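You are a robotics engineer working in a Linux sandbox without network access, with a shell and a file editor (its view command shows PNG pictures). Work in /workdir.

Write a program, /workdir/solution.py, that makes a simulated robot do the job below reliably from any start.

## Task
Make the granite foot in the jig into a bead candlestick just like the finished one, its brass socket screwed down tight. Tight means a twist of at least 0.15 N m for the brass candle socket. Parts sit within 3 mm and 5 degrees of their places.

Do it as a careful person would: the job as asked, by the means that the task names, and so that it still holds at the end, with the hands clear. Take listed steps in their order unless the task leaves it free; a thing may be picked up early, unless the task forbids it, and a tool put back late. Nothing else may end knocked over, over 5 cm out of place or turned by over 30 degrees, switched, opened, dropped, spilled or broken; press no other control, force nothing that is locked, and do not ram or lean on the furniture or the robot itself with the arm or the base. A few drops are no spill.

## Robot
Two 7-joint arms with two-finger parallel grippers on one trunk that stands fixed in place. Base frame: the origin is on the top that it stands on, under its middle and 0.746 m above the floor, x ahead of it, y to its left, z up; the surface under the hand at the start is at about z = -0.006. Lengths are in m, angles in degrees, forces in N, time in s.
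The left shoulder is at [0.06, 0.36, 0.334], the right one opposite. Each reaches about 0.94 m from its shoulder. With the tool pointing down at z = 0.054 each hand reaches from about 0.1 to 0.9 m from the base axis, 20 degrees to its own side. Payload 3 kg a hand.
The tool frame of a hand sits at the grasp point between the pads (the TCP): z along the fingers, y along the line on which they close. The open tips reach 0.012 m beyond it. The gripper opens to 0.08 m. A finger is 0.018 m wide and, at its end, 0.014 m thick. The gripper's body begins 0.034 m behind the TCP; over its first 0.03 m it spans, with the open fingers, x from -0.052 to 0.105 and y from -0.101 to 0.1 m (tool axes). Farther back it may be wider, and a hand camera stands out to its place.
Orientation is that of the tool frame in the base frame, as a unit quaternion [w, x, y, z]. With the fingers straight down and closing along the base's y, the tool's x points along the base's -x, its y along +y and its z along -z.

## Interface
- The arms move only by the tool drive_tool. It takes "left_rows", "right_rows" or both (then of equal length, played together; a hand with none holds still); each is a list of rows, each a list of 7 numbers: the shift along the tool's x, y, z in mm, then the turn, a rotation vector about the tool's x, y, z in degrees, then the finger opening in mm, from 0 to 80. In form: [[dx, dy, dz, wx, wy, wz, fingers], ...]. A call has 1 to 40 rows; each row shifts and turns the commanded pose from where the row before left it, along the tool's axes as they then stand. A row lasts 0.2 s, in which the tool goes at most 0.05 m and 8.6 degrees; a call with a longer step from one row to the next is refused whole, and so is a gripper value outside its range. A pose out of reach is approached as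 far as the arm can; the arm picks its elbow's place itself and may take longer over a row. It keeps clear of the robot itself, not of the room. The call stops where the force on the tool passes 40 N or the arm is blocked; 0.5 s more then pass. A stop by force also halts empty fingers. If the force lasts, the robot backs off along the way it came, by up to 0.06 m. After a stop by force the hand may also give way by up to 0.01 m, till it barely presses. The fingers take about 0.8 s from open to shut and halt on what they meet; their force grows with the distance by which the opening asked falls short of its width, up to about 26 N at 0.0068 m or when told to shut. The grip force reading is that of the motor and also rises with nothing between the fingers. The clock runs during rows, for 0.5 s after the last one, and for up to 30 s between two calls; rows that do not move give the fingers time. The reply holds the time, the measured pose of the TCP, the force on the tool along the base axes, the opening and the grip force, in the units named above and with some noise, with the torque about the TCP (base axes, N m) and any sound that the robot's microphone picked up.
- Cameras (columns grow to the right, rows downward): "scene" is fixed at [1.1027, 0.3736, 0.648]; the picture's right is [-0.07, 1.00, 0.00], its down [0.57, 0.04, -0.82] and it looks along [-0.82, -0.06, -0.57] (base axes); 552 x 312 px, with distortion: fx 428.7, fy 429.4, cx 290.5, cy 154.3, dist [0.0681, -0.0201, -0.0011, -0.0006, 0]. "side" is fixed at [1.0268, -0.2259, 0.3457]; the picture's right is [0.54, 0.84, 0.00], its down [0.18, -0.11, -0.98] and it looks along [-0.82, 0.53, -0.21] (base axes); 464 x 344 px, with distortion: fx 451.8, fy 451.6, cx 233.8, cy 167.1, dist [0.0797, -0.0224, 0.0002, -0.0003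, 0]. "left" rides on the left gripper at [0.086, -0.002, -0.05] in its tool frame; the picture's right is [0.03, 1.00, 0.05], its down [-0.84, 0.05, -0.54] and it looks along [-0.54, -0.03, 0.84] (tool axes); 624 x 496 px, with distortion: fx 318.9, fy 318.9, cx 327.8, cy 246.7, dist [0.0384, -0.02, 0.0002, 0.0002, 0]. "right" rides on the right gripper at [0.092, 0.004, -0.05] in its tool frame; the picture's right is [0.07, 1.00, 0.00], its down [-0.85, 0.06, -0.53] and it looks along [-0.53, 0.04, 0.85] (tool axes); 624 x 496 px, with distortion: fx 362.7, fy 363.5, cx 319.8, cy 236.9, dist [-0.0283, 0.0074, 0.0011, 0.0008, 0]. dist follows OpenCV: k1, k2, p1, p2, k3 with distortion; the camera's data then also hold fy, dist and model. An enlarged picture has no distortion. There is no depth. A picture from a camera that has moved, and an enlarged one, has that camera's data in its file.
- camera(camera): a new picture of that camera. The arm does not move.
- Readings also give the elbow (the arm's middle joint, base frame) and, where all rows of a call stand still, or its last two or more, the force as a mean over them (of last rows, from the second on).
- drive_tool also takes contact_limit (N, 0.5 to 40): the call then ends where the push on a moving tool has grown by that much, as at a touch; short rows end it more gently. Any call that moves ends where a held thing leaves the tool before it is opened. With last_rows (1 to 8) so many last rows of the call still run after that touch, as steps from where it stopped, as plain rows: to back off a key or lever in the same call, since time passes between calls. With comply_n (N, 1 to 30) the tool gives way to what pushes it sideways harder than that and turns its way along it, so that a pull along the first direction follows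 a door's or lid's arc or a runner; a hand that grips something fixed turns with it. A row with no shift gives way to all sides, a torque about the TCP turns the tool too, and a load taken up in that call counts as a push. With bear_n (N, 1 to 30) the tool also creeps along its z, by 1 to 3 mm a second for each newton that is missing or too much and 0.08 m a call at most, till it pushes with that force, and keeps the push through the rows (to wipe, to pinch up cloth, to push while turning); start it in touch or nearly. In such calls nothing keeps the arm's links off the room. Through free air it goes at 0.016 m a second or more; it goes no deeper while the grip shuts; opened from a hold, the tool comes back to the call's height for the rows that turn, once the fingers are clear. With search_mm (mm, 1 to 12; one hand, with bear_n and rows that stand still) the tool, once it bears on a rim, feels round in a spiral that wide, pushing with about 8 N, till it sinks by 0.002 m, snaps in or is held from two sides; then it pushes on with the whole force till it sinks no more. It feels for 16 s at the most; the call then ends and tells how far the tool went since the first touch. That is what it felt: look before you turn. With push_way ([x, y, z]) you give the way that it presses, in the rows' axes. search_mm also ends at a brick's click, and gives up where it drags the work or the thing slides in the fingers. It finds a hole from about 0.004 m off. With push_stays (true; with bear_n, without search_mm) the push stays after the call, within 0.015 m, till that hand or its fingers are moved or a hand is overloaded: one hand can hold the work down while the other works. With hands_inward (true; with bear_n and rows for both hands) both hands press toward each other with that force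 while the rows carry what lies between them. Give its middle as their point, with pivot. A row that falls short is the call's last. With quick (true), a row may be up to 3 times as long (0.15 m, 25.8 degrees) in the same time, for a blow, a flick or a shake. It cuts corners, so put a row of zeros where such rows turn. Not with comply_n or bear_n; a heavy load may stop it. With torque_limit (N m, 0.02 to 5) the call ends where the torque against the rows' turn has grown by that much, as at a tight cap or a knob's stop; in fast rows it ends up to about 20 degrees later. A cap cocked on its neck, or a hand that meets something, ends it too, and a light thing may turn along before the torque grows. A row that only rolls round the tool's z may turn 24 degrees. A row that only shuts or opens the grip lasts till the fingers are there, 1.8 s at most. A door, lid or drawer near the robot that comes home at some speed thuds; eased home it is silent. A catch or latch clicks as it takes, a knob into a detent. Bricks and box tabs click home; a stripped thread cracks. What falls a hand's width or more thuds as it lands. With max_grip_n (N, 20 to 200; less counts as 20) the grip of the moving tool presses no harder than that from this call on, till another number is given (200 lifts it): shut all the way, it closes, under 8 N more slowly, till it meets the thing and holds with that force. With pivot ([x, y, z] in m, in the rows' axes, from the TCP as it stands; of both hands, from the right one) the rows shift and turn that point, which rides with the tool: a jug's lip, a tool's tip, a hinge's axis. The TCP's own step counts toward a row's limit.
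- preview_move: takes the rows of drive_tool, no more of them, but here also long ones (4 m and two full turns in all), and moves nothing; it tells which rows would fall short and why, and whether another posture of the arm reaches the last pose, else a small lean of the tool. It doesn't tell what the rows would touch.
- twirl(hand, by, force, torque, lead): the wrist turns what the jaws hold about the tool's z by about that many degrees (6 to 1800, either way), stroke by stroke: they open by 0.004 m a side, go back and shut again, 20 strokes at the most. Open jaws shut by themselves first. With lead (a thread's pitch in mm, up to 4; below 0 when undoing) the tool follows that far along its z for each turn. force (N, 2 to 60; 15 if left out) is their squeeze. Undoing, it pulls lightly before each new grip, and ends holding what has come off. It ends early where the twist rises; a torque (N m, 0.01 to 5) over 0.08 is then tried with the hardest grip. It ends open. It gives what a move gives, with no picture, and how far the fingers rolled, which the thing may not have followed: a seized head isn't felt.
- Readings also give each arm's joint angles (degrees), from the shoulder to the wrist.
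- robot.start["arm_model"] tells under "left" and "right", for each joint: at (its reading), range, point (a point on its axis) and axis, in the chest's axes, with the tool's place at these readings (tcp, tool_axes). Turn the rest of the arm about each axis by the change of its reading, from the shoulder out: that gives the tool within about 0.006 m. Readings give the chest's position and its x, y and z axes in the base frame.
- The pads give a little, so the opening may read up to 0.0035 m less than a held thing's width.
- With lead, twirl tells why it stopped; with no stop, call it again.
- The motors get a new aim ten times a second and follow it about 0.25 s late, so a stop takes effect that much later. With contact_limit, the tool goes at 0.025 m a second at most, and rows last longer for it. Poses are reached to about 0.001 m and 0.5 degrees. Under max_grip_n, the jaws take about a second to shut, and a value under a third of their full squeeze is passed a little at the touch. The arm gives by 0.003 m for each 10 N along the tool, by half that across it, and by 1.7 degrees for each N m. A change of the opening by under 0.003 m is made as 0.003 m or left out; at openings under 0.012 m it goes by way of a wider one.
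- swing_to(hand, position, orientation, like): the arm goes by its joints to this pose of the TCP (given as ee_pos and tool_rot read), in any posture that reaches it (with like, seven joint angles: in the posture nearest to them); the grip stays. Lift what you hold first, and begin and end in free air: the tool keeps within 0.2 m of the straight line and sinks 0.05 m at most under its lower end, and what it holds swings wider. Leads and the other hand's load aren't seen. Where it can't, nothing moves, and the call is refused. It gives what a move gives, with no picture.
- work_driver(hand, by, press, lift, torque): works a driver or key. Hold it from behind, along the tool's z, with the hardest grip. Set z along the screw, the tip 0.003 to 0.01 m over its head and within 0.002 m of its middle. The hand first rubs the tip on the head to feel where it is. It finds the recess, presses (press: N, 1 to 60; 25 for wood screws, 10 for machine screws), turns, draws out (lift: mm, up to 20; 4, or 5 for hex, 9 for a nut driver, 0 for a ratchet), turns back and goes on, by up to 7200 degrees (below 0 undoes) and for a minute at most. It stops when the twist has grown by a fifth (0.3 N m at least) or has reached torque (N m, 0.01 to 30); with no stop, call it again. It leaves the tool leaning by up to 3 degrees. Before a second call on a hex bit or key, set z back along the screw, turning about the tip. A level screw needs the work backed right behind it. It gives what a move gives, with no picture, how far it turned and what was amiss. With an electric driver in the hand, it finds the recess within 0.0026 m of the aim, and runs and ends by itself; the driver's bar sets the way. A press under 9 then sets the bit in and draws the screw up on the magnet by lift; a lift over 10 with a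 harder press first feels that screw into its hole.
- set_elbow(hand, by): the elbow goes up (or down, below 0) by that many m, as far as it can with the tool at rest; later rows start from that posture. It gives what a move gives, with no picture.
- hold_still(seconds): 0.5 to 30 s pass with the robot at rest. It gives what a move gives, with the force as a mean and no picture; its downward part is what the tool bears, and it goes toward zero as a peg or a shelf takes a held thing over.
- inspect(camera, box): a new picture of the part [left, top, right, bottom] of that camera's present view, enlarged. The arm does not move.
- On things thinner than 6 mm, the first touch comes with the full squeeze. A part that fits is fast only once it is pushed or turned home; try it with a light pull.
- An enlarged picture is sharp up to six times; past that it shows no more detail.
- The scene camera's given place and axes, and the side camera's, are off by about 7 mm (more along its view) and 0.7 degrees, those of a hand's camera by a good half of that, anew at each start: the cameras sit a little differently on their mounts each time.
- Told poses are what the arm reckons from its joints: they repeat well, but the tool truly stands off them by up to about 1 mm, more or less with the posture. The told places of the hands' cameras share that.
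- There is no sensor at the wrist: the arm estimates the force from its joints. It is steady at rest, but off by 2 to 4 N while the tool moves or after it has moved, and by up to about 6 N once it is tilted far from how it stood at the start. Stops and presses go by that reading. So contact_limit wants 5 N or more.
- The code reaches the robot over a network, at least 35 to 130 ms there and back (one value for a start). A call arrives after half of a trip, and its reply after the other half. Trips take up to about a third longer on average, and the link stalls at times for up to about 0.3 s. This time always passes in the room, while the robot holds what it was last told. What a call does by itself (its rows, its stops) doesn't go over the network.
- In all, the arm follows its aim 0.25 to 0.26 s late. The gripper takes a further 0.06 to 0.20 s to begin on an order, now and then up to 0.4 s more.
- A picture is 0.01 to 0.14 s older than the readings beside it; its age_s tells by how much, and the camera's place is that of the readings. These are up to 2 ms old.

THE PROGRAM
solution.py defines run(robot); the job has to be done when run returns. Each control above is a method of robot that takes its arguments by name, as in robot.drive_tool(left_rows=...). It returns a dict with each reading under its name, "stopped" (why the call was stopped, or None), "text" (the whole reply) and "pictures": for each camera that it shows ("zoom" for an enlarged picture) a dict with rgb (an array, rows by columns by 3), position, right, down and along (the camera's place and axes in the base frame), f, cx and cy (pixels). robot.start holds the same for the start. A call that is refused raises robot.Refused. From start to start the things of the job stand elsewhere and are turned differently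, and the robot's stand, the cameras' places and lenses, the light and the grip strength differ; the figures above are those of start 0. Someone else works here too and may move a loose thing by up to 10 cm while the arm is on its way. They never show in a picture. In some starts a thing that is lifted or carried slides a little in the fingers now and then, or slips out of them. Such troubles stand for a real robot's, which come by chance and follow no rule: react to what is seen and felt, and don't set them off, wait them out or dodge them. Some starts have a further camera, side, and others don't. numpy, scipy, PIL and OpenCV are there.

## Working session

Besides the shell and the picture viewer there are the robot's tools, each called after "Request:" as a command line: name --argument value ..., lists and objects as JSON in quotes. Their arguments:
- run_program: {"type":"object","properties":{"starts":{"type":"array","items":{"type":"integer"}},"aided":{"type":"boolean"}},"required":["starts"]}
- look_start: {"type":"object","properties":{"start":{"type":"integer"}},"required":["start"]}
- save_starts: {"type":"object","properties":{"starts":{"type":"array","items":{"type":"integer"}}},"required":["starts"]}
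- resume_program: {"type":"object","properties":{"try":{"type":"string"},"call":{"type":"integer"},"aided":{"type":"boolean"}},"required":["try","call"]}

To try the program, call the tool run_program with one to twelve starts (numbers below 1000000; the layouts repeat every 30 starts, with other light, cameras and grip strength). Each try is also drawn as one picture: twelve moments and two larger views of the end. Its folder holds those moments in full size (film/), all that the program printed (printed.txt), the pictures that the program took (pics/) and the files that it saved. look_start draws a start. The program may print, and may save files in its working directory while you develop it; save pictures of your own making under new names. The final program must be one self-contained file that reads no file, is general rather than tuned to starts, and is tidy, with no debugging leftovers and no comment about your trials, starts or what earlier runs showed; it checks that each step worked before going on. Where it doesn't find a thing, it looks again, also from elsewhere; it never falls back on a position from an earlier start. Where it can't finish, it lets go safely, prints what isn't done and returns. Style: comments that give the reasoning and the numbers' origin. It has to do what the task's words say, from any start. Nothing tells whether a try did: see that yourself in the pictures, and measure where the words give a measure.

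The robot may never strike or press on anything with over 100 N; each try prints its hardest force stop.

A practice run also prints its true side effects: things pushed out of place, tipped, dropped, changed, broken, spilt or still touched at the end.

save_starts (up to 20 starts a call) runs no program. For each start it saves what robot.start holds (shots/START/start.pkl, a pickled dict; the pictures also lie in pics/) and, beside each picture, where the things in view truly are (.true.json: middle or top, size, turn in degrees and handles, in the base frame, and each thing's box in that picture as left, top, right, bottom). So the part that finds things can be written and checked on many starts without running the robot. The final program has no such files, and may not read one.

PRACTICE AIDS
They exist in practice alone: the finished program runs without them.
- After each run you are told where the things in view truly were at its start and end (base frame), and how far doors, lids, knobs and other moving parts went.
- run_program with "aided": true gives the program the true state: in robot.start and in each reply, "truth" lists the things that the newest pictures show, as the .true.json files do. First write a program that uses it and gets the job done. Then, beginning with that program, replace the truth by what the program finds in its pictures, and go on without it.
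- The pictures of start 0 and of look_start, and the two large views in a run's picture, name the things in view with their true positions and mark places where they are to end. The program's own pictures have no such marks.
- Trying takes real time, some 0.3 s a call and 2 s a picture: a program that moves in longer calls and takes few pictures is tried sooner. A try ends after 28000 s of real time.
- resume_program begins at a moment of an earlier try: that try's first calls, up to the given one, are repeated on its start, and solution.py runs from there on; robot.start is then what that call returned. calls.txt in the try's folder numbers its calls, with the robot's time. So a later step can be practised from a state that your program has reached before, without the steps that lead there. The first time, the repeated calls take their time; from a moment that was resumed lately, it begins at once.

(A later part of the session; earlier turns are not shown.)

```bash
cd /workdir && cat src/00_head.py src/10_arm.py
```

```text
"""Build a bead candlestick like the finished sample and screw its socket down."""

import contextlib
import heapq
import itertools
from dataclasses import dataclass, replace
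from functools import partial

import cv2
import numpy as np
from scipy import ndimage
from scipy.optimize import least_squares
from scipy.spatial import Delaunay
from scipy.spatial.transform import Rotation

MM = 0.001
UP = np.array([0.0, 0.0, 1.0])
HANDS = ("left", "right")


class Setback(Exception):
    """A step did not work; the message says what was seen or felt."""


class Slipped(Exception):
    """The part in the hand has left the fingers."""


def unit(v):
    v = np.asarray(v, float)
    return v / (np.linalg.norm(v, axis=-1, keepdims=True) + 1e-12)


def apart(a, b):
    """Distance seen from above."""
    return np.linalg.norm(np.asarray(a)[..., :2] - np.asarray(b)[..., :2], axis=-1)


def at_height(point, z):
    return np.array([point[0], point[1], z], float)


def heading(yaw):
    return np.array([np.cos(np.radians(yaw)), np.sin(np.radians(yaw)), 0.0])


def turn(axis, degrees):
    """Rotation matrix about an axis."""
    return Rotation.from_rotvec(unit(axis) * np.radians(degrees)).as_matrix()


def angle_between(a, b):
    return np.degrees(np.arccos(np.clip(unit(a) @ unit(b), -1, 1)))


def frame_about(axis):
    """Some right-handed frame whose third column is the axis."""
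    axis = unit(axis)
    first = unit(np.cross([0, 1, 0] if abs(axis[2]) > 0.7 else UP, axis))
    return np.column_stack([first, np.cross(axis, first), axis])


def grid_points(*ranges):
    return np.stack(np.meshgrid(*ranges, indexing="ij"), -1).reshape(-1, len(ranges))


def tool_rotation(yaw, tilt):
    """Fingers down, turned by yaw about the vertical, then tilted about their
    closing line. A positive tilt lifts the camera; at 33 degrees it looks straight down."""
    return turn(UP, yaw) @ np.diag([-1.0, 1.0, -1.0]) @ turn([0, 1, 0], tilt)




# ---------------------------------------------------------------------------
# The arms: kinematics, clearance and free ways
# ---------------------------------------------------------------------------
# The robot's own moves ignore the room, so the program works out postures and ways itself.

SHOULDER = {"left": np.array([0.06, 0.36, 0.334]), "right": np.array([0.06, -0.36, 0.334])}
# The axes in arm_model are those of a Franka Panda. These are its modified Denavit-Hartenberg
# rows (a, d, alpha), ending at the TCP, and the way from readings to its angles.
LINKS = [(0, 0, 0), (0, 0, -90), (0, 0.316, 90), (0.0825, 0, 90),
         (-0.0825, 0.384, -90), (0, 0, 90), (0.088, 0.207, 90)]
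JOINT_SIGN = {"left": np.array([-1, 1, -1, -1, -1, -1, -1]), "right": np.array([1, 1, 1, -1, 1, -1, 1])}
JOINT_ZERO = np.array([0, 0, 0, 0, 0, 180, 180])
JOINT_LOW = np.array([-164, -99, -164, 6, -164, -33, -209])
JOINT_HIGH = np.array([164, 99, 164, 174, 164, 179, 119])


def link_frames(hand, joints):
    """The seven links' 4 x 4 frames for each posture; the last is the tool's."""
    angles = np.radians(np.atleast_2d(joints) * JOINT_SIGN[hand] + JOINT_ZERO)
    frame, frames = np.eye(4), []
    frame[:3, 3] = SHOULDER[hand]
    for (a, d, alpha), angle in zip(LINKS, angles.T):
        ca, sa, c, s = np.cos(np.radians(alpha)), np.sin(np.radians(alpha)), np.cos(angle), np.sin(angle)
        step = np.tile([[0, 0, 0, a], [0, 0, -sa, -sa * d], [0, 0, ca, ca * d], [0, 0, 0, 1]], (len(c), 1, 1))
        step[:, :3, 0] = np.column_stack([c, s * ca, s * sa])
        step[:, :3, 1] = np.column_stack([-s, c * ca, c * sa])
        frame = frame @ step
        frames.append(frame)
    return np.stack(frames, 1)


def joint_room(joints):
    """Degrees left to the nearest end of a joint's range."""
    return np.minimum(joints - JOINT_LOW, JOINT_HIGH - joints).min(-1)


def postures_for(hand, position, rotation):
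    """The postures that reach a pose, in closed form, for every third degree of the last joint."""
    q7 = np.radians(np.arange(JOINT_LOW[6], JOINT_HIGH[6], 3.0) * JOINT_SIGN[hand][6] + 180)[:, None]
    x6 = rotation[:, 0] * np.cos(q7) - rotation[:, 1] * np.sin(q7)
    y6 = -rotation[:, 2]
    wrist = position + 0.207 * y6 - 0.088 * x6 - SHOULDER[hand]
    upper, fore = np.hypot(0.316, 0.0825), np.hypot(0.384, 0.0825)

    def dot(a, b):
        return (a * b).sum(1, keepdims=True)

    found = []
    with np.errstate(invalid="ignore"):
        # The distance from shoulder to wrist sets the elbow's angle ...
        q4 = (np.arccos((upper ** 2 + fore ** 2 - dot(wrist, wrist)) / (2 * upper * fore))
              + np.arctan2(0.316, 0.0825) + np.arctan2(0.384, 0.0825) - 2 * np.pi)
        across = 0.0825 * np.cos(q4) + 0.316 * np.sin(q4) - 0.0825
        along = 0.316 * np.cos(q4) - 0.0825 * np.sin(q4) + 0.384
        a, b = dot(wrist, x6), dot(wrist, y6)
        # ... and the forearm and the shoulder each have two ways to fit that triangle.
        for bend, flip in itertools.product((1, -1), repeat=2):
            q6 = (np.arctan2(a, b) + bend * np.arccos(along / np.hypot(a, b)) + 0.5) % (2 * np.pi) - 0.5
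            z5, x5 = x6 * np.sin(q6) + y6 * np.cos(q6), x6 * np.cos(q6) - y6 * np.sin(q6)
            x4 = (wrist - along * z5) / across
            q5 = np.arctan2(-dot(x5, np.cross(x4, z5)), dot(x5, x4))
            x3, z3 = x4 * np.cos(q4) - z5 * np.sin(q4), x4 * np.sin(q4) + z5 * np.cos(q4)
            q1, q2 = np.arctan2(flip * z3[:, 1:2], flip * z3[:, :1]), flip * np.arccos(z3[:, 2:])
            z2 = np.hstack([-np.sin(q1), np.cos(q1), 0 * q1])
            q3 = np.arctan2(dot(x3, z2), dot(x3, np.cross(z2, z3)))
            found.append(np.hstack([q1, q2, q3, q4, q5, q6, q7]))
        joints = (np.degrees(np.concatenate(found)) - JOINT_ZERO) * JOINT_SIGN[hand]
        return joints[joint_room(joints) > 3]


def jacobians(frames):
    """Tool motion per joint motion; a radian counts like a quarter of a metre."""
    axes, origins = frames[..., :3, 2], frames[..., :3, 3]
    return np.concatenate([np.cross(axes, origins[:, -1:] - origins), 0.25 * axes], 2).transpose(0, 2, 1)


def follow(hand, joints, poses):
    """Postures (start, pose, joint) when rows lead each start through the poses, and which starts
    get through. Rows move the joints as little as they can, so the same is done here."""
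    joints, track = np.atleast_2d(joints), []
    through = np.ones(len(joints), bool)
    for position, rotation in poses:
        before = joints
        for _ in range(3):
            frames = link_frames(hand, joints)
            twist = Rotation.from_matrix(rotation @ frames[:, 6, :3, :3].transpose(0, 2, 1)).as_rotvec()
            miss = np.hstack([position - frames[:, 6, :3, 3], 0.25 * twist])[..., None]
            slopes = jacobians(frames)
            back = slopes.transpose(0, 2, 1)
            joints = joints + np.degrees(back @ np.linalg.solve(slopes @ back + 1e-5 * np.eye(6), miss))[..., 0]
        through &= (np.abs(miss).max((1, 2)) < MM) & (np.abs(joints - before).max(1) < 30) & (joint_room(joints) > 2)
        track.append(joints)
    return np.stack(track, 1), through


def ball_row(first, last, radius, count):
    return [(*point, radius) for point in np.linspace(first, last, count)]


# Balls (x, y, z, radius) that wrap links 1 to 6 in their own frames. The left arm mirrors the right.
LINK_BALLS = {"right": [np.array(balls) for balls in (
    [(0, -0.075, 0, 0.06), (0, -0.03, 0, 0.06), (0, -0.03, -0.07, 0.06)],
    [(0, 0, 0.075, 0.06), (0, -0.06, 0.035, 0.06), (0, -0.12, 0, 0.06), (0, -0.17, 0, 0.06)],
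    [(0, 0, -0.1, 0.06), (0.02, 0.01, -0.05, 0.055), (0.08, 0.06, 0, 0.055), (0.08, 0.02, 0, 0.055)],
    [(0, 0, 0.06, 0.055), (0, 0, 0.02, 0.055), (-0.06, 0.05, 0.01, 0.055), (-0.08, 0.095, 0, 0.06)],
    [(0, 0, -0.22, 0.06), (0, 0.05, -0.18, 0.05), *ball_row((0, 0.08, -0.14), (0, 0.095, -0.05), 0.033, 4),
     (0, 0.07, 0, 0.06)],
    [(0, 0, 0.025, 0.056), (0.04, 0.01, 0.02, 0.054), (0.085, -0.01, 0, 0.052), (0.085, 0.04, 0, 0.054)])]}
LINK_BALLS["left"] = [balls * ([1, 1, -1, 1] if i % 2 else [1, -1, 1, 1])
                      for i, balls in enumerate(LINK_BALLS["right"])]


def hand_balls(opening):
    """Balls that wrap the hand in the tool frame. The edges that come nearest the work get small ones."""
    balls = ball_row((0, 0, -0.115), (0, 0, -0.15), 0.05, 2)                        # flange
    balls += ball_row((0, -0.062, -0.122), (0, 0.062, -0.122), 0.03, 2)             # its buttons
    balls += ball_row((0.03, 0, -0.1), (0.08, 0, -0.083), 0.007, 7) + [(0.1, 0, -0.071, 0.024)]     # camera
    balls += [(-0.036, 0, -0.065, 0.018)]                                           # box on the other side
    for z in (-0.05, -0.08):
        balls += ball_row((-0.048, -0.016, z), (-0.048, 0.016, z), 0.006, 4)
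        balls += ball_row((0, -0.083, z - 0.004), (0, 0.083, z - 0.004), 0.021, 9)  # body
    for side in (-1, 1):
        balls += ball_row((side * 0.0135, -0.096, -0.0395), (side * 0.0135, 0.096, -0.0395), 0.006, 17)
        y = side * opening / 2
        balls += ball_row((0, y + side * 0.007, -0.002), (0, y + side * 0.016, -0.028), 0.0105, 4)
        balls += ball_row((-0.003, y + side * 0.007, 0.005), (0.003, y + side * 0.007, 0.005), 0.008, 2)
    return np.array(balls)


def carried(frames, balls):
    """Balls given in a moving frame, placed for each of its poses."""
    centres = balls[:, :3] @ frames[:, :3, :3].transpose(0, 2, 1) + frames[:, None, :3, 3]
    return np.dstack([centres, np.broadcast_to(balls[:, 3], centres.shape[:2])])


def pose_frames(poses):
    frames = np.tile(np.eye(4), (len(poses), 1, 1))
    frames[:, :3, 3], frames[:, :3, :3] = zip(*poses)
    return frames


@dataclass
class Block:
    """An upright obstacle: a rectangle grown by a radius, between two heights."""
    middle: np.ndarray
    top: float
    radius: float = 0.0
    half: tuple = (0.0, 0.0)
    yaw: float = 0.0
    bottom: float = -1.0

    def corners(self):
        ways = np.array([heading(yaw) for yaw in range(15, 360, 30)])
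        ring = (np.sign(ways) * [*self.half, 0] + ways * self.radius) @ turn(UP, self.yaw).T
        return np.vstack([ring + at_height(self.middle, z) for z in (max(self.bottom, -0.005), self.top)])

    def gap(self, balls):
        plan = np.abs((balls[..., :2] - self.middle[:2]) @ turn(UP, self.yaw)[:2, :2]) - self.half
        side = np.linalg.norm(np.maximum(plan, 0), axis=-1) + np.minimum(plan.max(-1), 0) - self.radius
        above = np.maximum(balls[..., 2] - self.top, self.bottom - balls[..., 2])
        outside = np.hypot(np.maximum(side, 0), np.maximum(above, 0))
        return outside + np.minimum(np.maximum(side, above), 0) - balls[..., 3]


# The trunk, measured in pictures: the mast's drum and bracket, each arm's pedestal and column ...
TRUNK_BLOCKS = [Block(np.zeros(2), 0.045, 0.056), Block(np.zeros(2), 0.09, 0.04),
                Block(np.array([-0.017, 0]), 0.122, 0.028, (0.066, 0), bottom=0.075)]
for _shoulder in SHOULDER.values():
    TRUNK_BLOCKS += [Block(_shoulder - [0.04, 0, 0], 0.05, 0.075, (0.04, 0.015)),
                     Block(_shoulder - [0.025, 0, 0], 0.11, 0.062, (0.025, 0)), Block(_shoulder, 0.3, 0.058)]
# ... and the mast's pole, which leans back, with the head on top.
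TRUNK_BALLS = np.array(ball_row((-0.003, 0, 0.12), (-0.11, 0, 0.73), 0.023, 28) + [(-0.1, 0, 0.88, 0.17)])
BASE_PLATES = [Block(shoulder - [0.032, 0, 0], 0.004, half=(0.13, 0.105)) for shoulder in SHOULDER.values()]
OWN_GAP = 0.012         # the controller refuses to come nearer than about this to the robot itself
ELBOW_DOUBT = 0.012     # a swing ends some degrees from the posture asked for, so links get extra room


def ball_gap(balls, others):
    """Least gap between two sets of balls, per pose."""
    a, b = balls[..., :3], others[..., :3]
    squares = (a * a).sum(-1)[..., None] + (b * b).sum(-1)[..., None, :] - 2 * a @ np.swapaxes(b, -1, -2)
    return (np.sqrt(np.abs(squares)) - balls[..., 3:] - others[..., None, :, 3]).min((-1, -2))


@dataclass
class Surroundings:
    """What one arm has to keep clear of."""
    hand: str
    tool: np.ndarray        # balls round the hand and what it holds
    blocks: list            # things on the table
    balls: np.ndarray       # the mast's pole, the other arm and unknown things
    table: float
    seen_middle: np.ndarray
    seen_radius: float

    UNSEEN_HEIGHT = 0.27    # beyond the surveyed patch stand things as tall as a leaflet stand
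    LOOSE_HEIGHT = 0.042    # loose things may be anywhere, so swings pass over all of them

    def _gap(self, balls, doubt=0.0):
        inside = self.seen_radius - np.linalg.norm(balls[..., :2] - self.seen_middle[:2], axis=-1)
        gaps = np.maximum(inside, balls[..., 2] - self.UNSEEN_HEIGHT) - balls[..., 3]
        for blocks, extra in ((self.blocks, doubt), (TRUNK_BLOCKS, OWN_GAP)):
            for block in blocks:
                near = balls[..., 2] - balls[..., 3] < block.top + 0.06
                if near.any():
                    gaps[near] = np.minimum(gaps[near], block.gap(balls[near]) - extra)
        return np.minimum(np.minimum(gaps.min(1), ball_gap(balls, self.balls) - OWN_GAP), 0.045)

    def hand_gap(self, poses):
        """Clearance of the hand alone. The table is left out: the fingers work just over it."""
        return self._gap(carried(pose_frames(poses), self.tool))

    def link_gap(self, joints):
        """Clearance of the links, and of hand and wrist from their own shoulder."""
        frames = link_frames(self.hand, joints)
        links = [carried(frames[:, i], balls) for i, balls in enumerate(LINK_BALLS[self.hand])]
        hand = carried(frames[:, 6], self.tool[self.tool[:, 3] > 0.01])
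        moving = np.hstack(links[2:])
        own = np.minimum(ball_gap(np.hstack([links[4][:, 2:], links[5], hand]), np.hstack(links[:2])) - OWN_GAP,
                         ball_gap(hand[:, 4:], links[4][:, :4]) + 0.01)
        return np.min([self._gap(moving, ELBOW_DOUBT), own,
                       (moving[..., 2] - moving[..., 3]).min(1) - self.table - self.LOOSE_HEIGHT], 0)

    def gap(self, joints):
        """Clearance of the whole arm on its way."""
        hand = carried(link_frames(self.hand, joints)[:, 6], self.tool)
        lowest = (hand[..., 2] - hand[..., 3]).min(1)
        return np.min([self.link_gap(joints), self._gap(hand), lowest - self.table - self.LOOSE_HEIGHT], 0)


def joint_line(first, last, step=3.0):
    return np.linspace(first, last, int(np.linalg.norm((last - first) * JOINT_WEIGHT) / step) + 2)


JOINT_WEIGHT = np.array([1, 1, 1, 1, 0.7, 0.7, 0.4])   # roughly how far each joint throws the hand
TRAVEL_GAP = 0.025


def find_way(room, start, goal, rng):
    """Postures joined by free straight lines in joint space (RRT-Connect, then shortcuts)."""
    ends = np.array([start, goal])
    end_gaps = room.gap(ends)

    def free_part(first, last):
        line = joint_line(first, last)
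        # Near an end that is tight itself, the way only has to be about as clear as that end.
        away = np.linalg.norm((line[:, None] - ends) * JOINT_WEIGHT, axis=-1)
        needed = np.minimum((end_gaps - 2 * MM + 0.4 * MM * np.maximum(away - 10, 0)).min(1), TRAVEL_GAP)
        for at in range(1, len(line), 24):
            blocked = np.flatnonzero(room.gap(line[at:at + 24]) < needed[at:at + 24])
            if len(blocked):
                return line[max(at + blocked[0] - 2, 0)], False
        return last, True

    def grow(tree, target):
        branch = min(tree, key=lambda way: np.linalg.norm((way[-1] - target) * JOINT_WEIGHT))
        reached, arrived = free_part(branch[-1], target)
        tree.append(branch + [reached])
        return reached, arrived

    trees = [[[start]], [[goal]]]
    joined = grow(trees[0], goal)[1]
    for attempt in range(500):
        if joined:
            break
        tree, other = trees[attempt % 2], trees[1 - attempt % 2]
        target = tree[rng.integers(len(tree))][-1] + rng.normal(0, 20 + attempt / 8, 7) / JOINT_WEIGHT
        reached, _ = grow(tree, np.clip(target, JOINT_LOW + 12, JOINT_HIGH - 12))
        joined = grow(other, reached)[1]
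    if not joined:
        raise Setback(f"no free way for the {room.hand} arm")
    way = trees[0][-1] + trees[1][-1][-2::-1]
    for _ in range(3):
        points = [point for a, b in zip(way, way[1:]) for point in np.linspace(a, b, 3, endpoint=False)] + way[-1:]
        way = [points.pop()]
        while points:
            index = next((i for i in range(len(points) - 1) if free_part(way[-1], points[i])[1]), len(points) - 1)
            way.append(points[index])
            del points[index:]
    return way[::-1]
```

```bash
cd /workdir && cat src/20_vision.py src/30_shapes.py
```

```text
# ---------------------------------------------------------------------------
# Pictures and edge fitting
# ---------------------------------------------------------------------------

class View:
    """One picture with its camera. The rows of axes are right, down and along."""

    def __init__(self, picture, mount_error=(0,) * 6):
        self.rgb = np.ascontiguousarray(picture["rgb"], np.uint8)
        self.told_eye = np.array(picture["position"], float)
        self.told_axes = Rotation.from_matrix([picture["right"], picture["down"], picture["along"]]).as_matrix()
        self.correct(np.array(mount_error, float))
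        self.focal = np.array([picture["f"], picture.get("fy") or picture["f"]], float)
        self.middle = np.array([picture["cx"], picture["cy"]], float)
        dist = picture.get("dist")
        self.dist = np.zeros(5) if dist is None else np.array(dist, float)
        self.size = np.array(self.rgb.shape[1::-1])
        self.covered = np.zeros(self.rgb.shape[:2], np.uint8)
        self._edges = {}

    def correct(self, mount_error):
        """mount_error is a shift and a rotation vector, both in the camera's told axes."""
        self.eye = self.told_eye + mount_error[:3] @ self.told_axes
        self.axes = Rotation.from_rotvec(mount_error[3:]).as_matrix().T @ self.told_axes

    def _distort(self, xy):
        k1, k2, p1, p2, k3 = self.dist
        x, y = xy[..., 0], xy[..., 1]
        r2 = np.minimum(x * x + y * y, 2.0)     # the polynomial folds back far outside the picture
        gain = 1 + r2 * (k1 + r2 * (k2 + r2 * k3))
        return np.stack([x * gain + 2 * p1 * x * y + p2 * (r2 + 2 * x * x),
                         y * gain + p1 * (r2 + 2 * y * y) + 2 * p2 * x * y], -1)

    def project(self, points):
        local = (np.asarray(points, float) - self.eye) @ self.axes.T
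        xy = local[..., :2] / np.maximum(local[..., 2:], 1e-4)
        return (self._distort(xy) if self.dist.any() else xy) * self.focal + self.middle

    def rays(self, pixels):
        seen = (np.asarray(pixels, float) - self.middle) / self.focal
        xy = seen.copy()
        for _ in range(6):
            xy += seen - self._distort(xy)
        return unit(np.concatenate([xy, np.ones_like(xy[..., :1])], -1) @ self.axes)

    def on_level(self, pixels, z):
        """Where the rays through these pixels meet the horizontal plane at height z."""
        rays = self.rays(pixels)
        return self.eye + rays * ((z - self.eye[2]) / np.minimum(rays[..., 2:], -1e-3))

    def holds(self, pixels, border=2):
        return np.all((pixels >= border) & (pixels <= self.size - 1 - border), -1)

    def cover(self, corners):
        """Mark what a convex thing in front of the camera hides."""
        hull = cv2.convexHull(np.clip(self.project(corners), -9000, 9000).astype(np.int32))
        cv2.fillConvexPoly(self.covered, hull, 1)

    def shows(self, points):
        pixels = self.project(points)
        return self.holds(pixels) & (sample(self.covered, pixels) == 0)

    def pixels_per_metre(self, point):
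        return self.focal[0] / max((np.asarray(point) - self.eye) @ self.axes[2], 1e-3)

    def colours(self, points):
        return sample(self.rgb, self.project(points)).astype(float)

    def edges(self, blur):
        """Per pixel: cosine and sine of twice the edge normal's angle, and the edge's strength.
        Doubling the angle drops the edge's sign, which depends on light and background."""
        if blur not in self._edges:
            # The square root evens out contrast between shade and sunlight.
            image = cv2.GaussianBlur(np.sqrt(self.rgb.astype(np.float32) + 12), (0, 0), blur)
            gx = cv2.Scharr(image, -1, 1, 0) * (blur / 32)
            gy = cv2.Scharr(image, -1, 0, 1) * (blur / 32)
            c, s = (gx * gx - gy * gy).sum(2), 2 * (gx * gy).sum(2)
            power = np.hypot(c, s) + 1e-9
            self._edges[blur] = np.dstack([c / power, s / power, np.sqrt(power)])
        return self._edges[blur]


FAINT_EDGE = 0.12       # strength of a step of about four grey levels, a little over the grain


def sample(image, pixels):
    """Bilinear samples of an image at pixel places of any shape."""
    flat = np.asarray(pixels, np.float32).reshape(-1, 2)
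    padded = np.resize(flat, (len(flat) // 1024 + 1, 1024, 2))     # remap wants a modest 2-D map
    values = cv2.remap(image, padded, None, cv2.INTER_LINEAR)
    return values.reshape(-1, *image.shape[2:])[:len(flat)].reshape(*pixels.shape[:-1], *image.shape[2:])


def outline_in(view, points, tangents):
    """Pixels and picture normals of model edges."""
    pixels = view.project(points)
    along = unit(view.project(points + 1e-4 * tangents) - pixels)
    return pixels, along[..., ::-1] * [1, -1]


def alignment(view, pixels, normals, blur):
    """How well the picture's edges run along the model's (-1 to 1), and their strength."""
    found = sample(view.edges(blur), pixels)
    nx, ny = normals[..., 0], normals[..., 1]
    return found[..., 0] * (nx * nx - ny * ny) + found[..., 1] * 2 * nx * ny, found[..., 2]


def agreement(view, pixels, normals, blur):
    """Mean support for an outline: near 1 on the real thing, near 0 on clutter or a bare top."""
    aligned, strength = alignment(view, pixels, normals, blur)
    return (aligned ** 3 * strength ** 2 / (strength ** 2 + FAINT_EDGE ** 2)).mean(-1)


def nearest_edges(view, pixels, normals, reach):
    """Offset along each normal to the like-running edges within about reach pixels,
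    and a weight (0 to 1) that says how surely there is one."""
    blur = 1.0 if reach < 3 else 1.6
    step = max(0.5, reach / 8)
    offsets = np.arange(-2.5 * reach - step, 2.5 * reach + 1.5 * step, step)
    places = pixels[:, None] + offsets[:, None] * normals[:, None]
    aligned, strength = alignment(view, places, normals[:, None], blur)
    before, here, after = strength[:, :-2], strength[:, 1:-1], strength[:, 2:]
    peak = (here > before) & (here >= after) & view.holds(places[:, 1:-1])
    at = offsets[1:-1] + step * np.clip(0.5 * (after - before) / (2 * here - before - after + 1e-9), -0.5, 0.5)
    weight = (peak * np.maximum(aligned[:, 1:-1], 0) ** 4 * here ** 2 / (here ** 2 + FAINT_EDGE ** 2)
              * np.exp(-0.5 * (at / reach) ** 2))
    share = weight ** 2
    return (share * at).sum(1) / (share.sum(1) + 1e-12), weight.max(1)


def fit_edges(views, model, place, spread, reaches):
    """Pull a model's edges onto those of the pictures (Gauss-Newton with a narrowing search).

    model(x, view) gives the visible edge points and tangents in the model's own frame and
    place(x, points, view) puts them into the room. The parameters x start at zero, with spread as
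    their prior standard deviation. reaches are the search widths in metres, one per round.
    Returns x and the share of the outline that was found."""
    spread = np.asarray(spread, float)
    x, found = np.zeros(len(spread)), 0.0
    for reach in reaches:
        normal_matrix, pull, weights = np.eye(len(x)), -x / spread, []
        for view in views:
            own, tangents = model(x, view)
            if len(own) == 0:
                continue
            points = place(x, own, view)
            pixels, normals = outline_in(view, points, place(x, own + tangents, view) - points)
            width = max(0.9, reach * view.pixels_per_metre(points.mean(0)))
            offset, weight = nearest_edges(view, pixels, normals, width)
            slopes = np.column_stack([
                ((view.project(place(x + nudge, own, view)) - pixels) * normals).sum(1) / 0.01
                for nudge in np.diag(spread * 0.01)])
            trust = weight / (0.7 * width) ** 2
            normal_matrix += slopes.T @ (slopes * trust[:, None])
            pull += slopes.T @ (offset * trust)
            weights.append(weight[view.holds(pixels)])
        weights = np.concatenate(weights) if weights else np.zeros(0)
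        if len(weights) < 12:
            return x, 0.0
        x, found = x + spread * np.linalg.solve(normal_matrix, pull), weights.mean()
    return x, found


def narrowing(first, last=0.1 * MM):
    """Search widths that shrink by about a third per round, with a repeat at the end."""
    rounds = max(2, int(np.log(first / last) / np.log(1.45)) + 2)
    return [*np.geomspace(first, last, rounds), last]




def common_features(first, second):
    """Pixels in two pictures from above that show the same small marks."""
    sift = cv2.SIFT_create(600, contrastThreshold=0.02)
    keys, descriptions = zip(*(sift.detectAndCompute(view.rgb, None) for view in (first, second)))
    if not all(keys):
        return np.zeros((2, 0, 2))
    matches = cv2.BFMatcher(crossCheck=True).match(*descriptions)
    pixels = np.array([[keys[0][m.queryIdx].pt for m in matches], [keys[1][m.trainIdx].pt for m in matches]])
    return pixels[:, np.linalg.norm(first.on_level(pixels[0], 0) - second.on_level(pixels[1], 0), axis=1) < 0.04]


# ---------------------------------------------------------------------------
# The parts, as bodies of revolution
# ---------------------------------------------------------------------------

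class Shape:
    """A turned part. Its profile is a list of (radius, height) in mm that runs from the bore
    outward along the underside, up the outside and back in along the top."""

    CELL = 0.1 * MM

    def __init__(self, profile):
        self.profile = np.array(profile, float) * MM
        self.radius, self.height = self.profile.max(0)
        self.runs = np.diff(self.profile, axis=0)
        self.normals = unit(self.runs[:, ::-1] * [1, -1])
        cells = np.round(self.profile / self.CELL).astype(np.int32) + [0, 2]
        filled = cv2.fillPoly(np.zeros(cells.max(0)[::-1] + 3, np.uint8), [cells], 1)
        self.solid = cv2.erode(filled, np.ones((5, 5), np.uint8))   # so that a grazing ray counts as free

    def visible(self, points, eye):
        steps = np.linspace(0.07, 1, 40)[:, None] ** 2 * 2.5 * max(self.radius, 0.01)
        path = points[:, None] + steps * unit(eye - points)[:, None]
        cells = np.stack([path[..., 2] / self.CELL + 2.5, np.hypot(path[..., 0], path[..., 1]) / self.CELL + 0.5], -1)
        rows, columns = np.clip(cells.astype(int), 0, np.array(self.solid.shape) - 1).T
        return ~self.solid[rows, columns].any(0)

    def edges(self, eye, spacing=1.2 * MM):
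        """Points and tangents of the outline and the sharp rims as seen from eye (own frame)."""
        points, tangents = [], []
        for (r, z), before, after in zip(self.profile[1:-1], self.normals, self.normals[1:]):
            angles = np.linspace(0, 2 * np.pi, int(2 * np.pi * r / spacing) + 8, endpoint=False)
            out = np.column_stack([np.cos(angles), np.sin(angles), 0 * angles])
            to_eye = np.column_stack([out @ eye - r, np.full(len(out), eye[2] - z)])
            faces = to_eye @ before > 0, to_eye @ after > 0
            shown = faces[0] | faces[1] if before @ after < 0.82 else faces[0] ^ faces[1]
            points.append(out[shown] * r + z * UP)
            tangents.append(out[shown][:, [1, 0, 2]] * [-1, 1, 0])
        for (r, z), run, normal in zip(self.profile, self.runs, self.normals):
            grazing = (normal[0] * r - normal[1] * (eye[2] - z)) / (normal[0] * np.hypot(*eye[:2]) + 1e-12)
            count = round(np.linalg.norm(run) / spacing)
            for side in (-1, 1) if abs(grazing) < 1 and count else ():
                angle = np.arctan2(eye[1], eye[0]) + side * np.arccos(grazing)
                plane = np.array([[np.cos(angle), np.sin(angle), 0], UP])
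                points.append(([r, z] + (np.arange(count)[:, None] + 0.5) / count * run) @ plane)
                tangents.append(np.tile(unit(run) @ plane, (count, 1)))
        points, tangents = np.concatenate(points), np.concatenate(tangents)
        seen = self.visible(points, eye)
        return points[seen], tangents[seen]

    def surface(self, eye, spacing=2.5 * MM):
        """Points spread over the part of the surface that faces eye."""
        points = []
        for start, run, normal in zip(self.profile, self.runs, self.normals):
            count = round(np.linalg.norm(run) / spacing)
            for r, z in start + (np.arange(count)[:, None] + 0.5) / max(count, 1) * run:
                angles = np.arange(0, 2 * np.pi, spacing / r)
                out = np.column_stack([np.cos(angles), np.sin(angles), 0 * angles])
                ring = out * r + z * UP
                points.append(ring[((out * normal[0] + UP * normal[1]) * unit(eye - ring)).sum(1) > 0.45])
        points = np.concatenate(points)
        return points[self.visible(points, eye)]


def bored(outside):
    """A bead's profile from its outside; every bead has the same countersunk bore."""
    height = outside[-1][1]
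    return [(2.9, height / 2), (2.9, 0.9), (3.8, 0), *outside, (3.8, height), (2.9, height - 0.9), (2.9, height / 2)]


def mirrored(lower_half):
    return bored(lower_half + [(r, 2 * lower_half[-1][1] - z) for r, z in lower_half[-2::-1]])


# Outlines traced from close pictures. A set of parts may be some percent larger or smaller.
BARREL = mirrored([(10.5, 0), (13, 2.1), (14.6, 7.2), (15, 13)])
BALL = mirrored([(8.8, 0), (11, 1.1), (12.7, 2.7), (14.3, 5.6), (15.7, 10.3), (16, 14.5)])
SHAPES = {name: Shape(profile) for name, profile in {
    "teal": BARREL,
    "purple": BARREL,
    "red": BALL,
    "green": BALL,
    "cream": mirrored([(7.8, 0), (10.9, 2.3), (12.4, 5.7), (12.8, 10)]),
    "yellow": mirrored([(6.4, 0), (13.4, 8), (13.9, 11)]),
    "blue": bored([(6.9, 0), (11.4, 6.2), (13.1, 10.5), (14.4, 17), (14.3, 20.5), (12.8, 22)]),
    "pan": [(2.9, 2), (2.9, 1), (3.8, 0), (10, 0), (19, 2), (26.4, 6.1), (27.8, 11), (26.7, 11), (24.7, 7.6), (19, 4.2),
            (10, 3), (2.9, 3), (2.9, 2)],
    "socket": [(0, 9), (2.4, 9), (2.6, 0.9), (3.6, 0), (8, 0), (8, 1.8), (6, 5), (6.4, 9), (11, 12.8),
               (14, 19), (14.1, 34.6), (14.5, 34.9), (14.5, 37), (11, 37), (11, 18), (0, 18)],
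}.items()}
BEADS = [name for name in SHAPES if name not in ("pan", "socket")]
SAME_BOTH_WAYS = [name for name in BEADS if name != "blue"]

# The foot is a granite slab with a brass collar and a rod. In the jig it stands on a plate, between cleats.
SLAB_HALF, SLAB_HEIGHT = 36 * MM, 18 * MM
PLATE_HALF, PLATE_HEIGHT = 70 * MM, 9 * MM
CLEAT_REACH = 52 * MM
COLLAR = Shape([(0, 0), (14.3, 0), (14.3, 1.1), (9.6, 3.2), (9.6, 6), (0, 6)])
POST = Shape([*COLLAR.profile[:-1] / MM, (2.5, 6), (2.5, 135.7), (1.5, 137.6), (0, 137.6)])
THREAD = Shape([(0, 0), (2.45, 0), (2.45, 10.1), (1.5, 12), (0, 12)])
CROWN = Shape(np.vstack([SHAPES["pan"].profile[2:11] / MM, SHAPES["socket"].profile[4:] / MM + [0, 3]]))


@dataclass
class Body:
    """A shape somewhere: middle is half way up its axis, and axis points from its bottom to its top."""
    name: str
    shape: Shape
    middle: np.ndarray
    axis: np.ndarray
    scale: float

    @property
    def radius(self):
        return self.shape.radius * self.scale

    @property
    def height(self):
        return self.shape.height * self.scale

    def at(self, share):
        """The point on the axis at this share of the height."""
        return self.middle + (share - 0.5) * self.height * self.axis

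    def placed(self, own):
        return self.at(0) + self.scale * own @ frame_about(self.axis).T

    def own(self, point):
        return (point - self.at(0)) @ frame_about(self.axis) / self.scale

    def surface(self, view):
        points = self.placed(self.shape.surface(self.own(view.eye)))
        return points[view.shows(points)]

    def moved(self, position, rotation):
        """The body, given in a frame with this pose, as it stands outside that frame."""
        return replace(self, middle=position + rotation @ self.middle, axis=rotation @ self.axis)

    def within(self, position, rotation):
        return self.moved(-position @ rotation, rotation.T)

    def outline(self, view):
        points, tangents = self.shape.edges(self.own(view.eye))
        return self.placed(points), tangents @ frame_about(self.axis).T


def fit_body(views, body, reach, shift=(5, 5, 5), lean=0.0, grow=0.0):
    """Fit a body to pictures. shift (mm), lean (degrees) and grow are the doubts about its place,
    axis and scale. Returns the fitted body and the share of its outline that was found."""
    frame = frame_about(body.axis)

    def pose(x):
        rotation = frame @ Rotation.from_rotvec([*x[3:5], 0]).as_matrix()
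        return body.middle + x[:3], rotation, body.scale + x[5]

    def model(x, view):
        middle, rotation, scale = pose(x)
        points, tangents = body.shape.edges((view.eye - middle) @ rotation / scale + centre)
        shown = view.shows(place(x, points, view))
        return points[shown], tangents[shown]

    def place(x, own, view):
        middle, rotation, scale = pose(x)
        slip = x[6:].reshape(-1, 2)[views.index(view)] @ view.axes[:2]
        return middle + scale * (own - centre) @ rotation.T + slip

    centre = body.shape.height / 2 * UP
    slips = [0.3 * MM * (len(views) > 1)] * (2 * len(views))    # the arm's errors differ from view to view
    spread = np.r_[np.multiply(shift, MM), np.radians([lean, lean]), grow, slips] + 1e-8
    x, found = fit_edges(views, model, place, spread, narrowing(reach))
    middle, rotation, scale = pose(x)
    return replace(body, middle=middle, axis=rotation[:, 2], scale=scale), found


def support(views, outline, shifts, step):
    """Agreement (0 to 1) of an outline with the pictures at each of many shifts, step apart."""
    total, count = np.zeros(len(shifts)), 0
    for view in views:
        points, tangents = outline(view)
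        shown = view.shows(points)
        count += max(shown.sum(), 0.6 * len(shown))     # a mostly hidden outline proves little
        if shown.any():
            some = np.flatnonzero(shown)[::shown.sum() // 150 + 1]
            normals = outline_in(view, points[some], tangents[some])[1]
            blur = 2.0 ** np.round(np.log2(np.clip(0.3 * step * view.pixels_per_metre(points.mean(0)), 1, 8)))
            total += shown.sum() * agreement(view, view.project(points[some] + shifts[:, None]), normals, blur)
    return total / max(count, 1)


def best_match(views, guesses, step, sideways, upward=0.0):
    """Slide each guessed body about; returns the best agreement and the body as it then stands."""
    shifts = grid_points(*[np.arange(-round(r / step), round(r / step) + 1) * step for r in (sideways, sideways, upward)])
    scores = np.array([support(views, body.outline, shifts, step) for body in guesses])
    guess, shift = np.unravel_index(scores.argmax(), scores.shape)
    return scores.max(), replace(guesses[guess], middle=guesses[guess].middle + shifts[shift])
```

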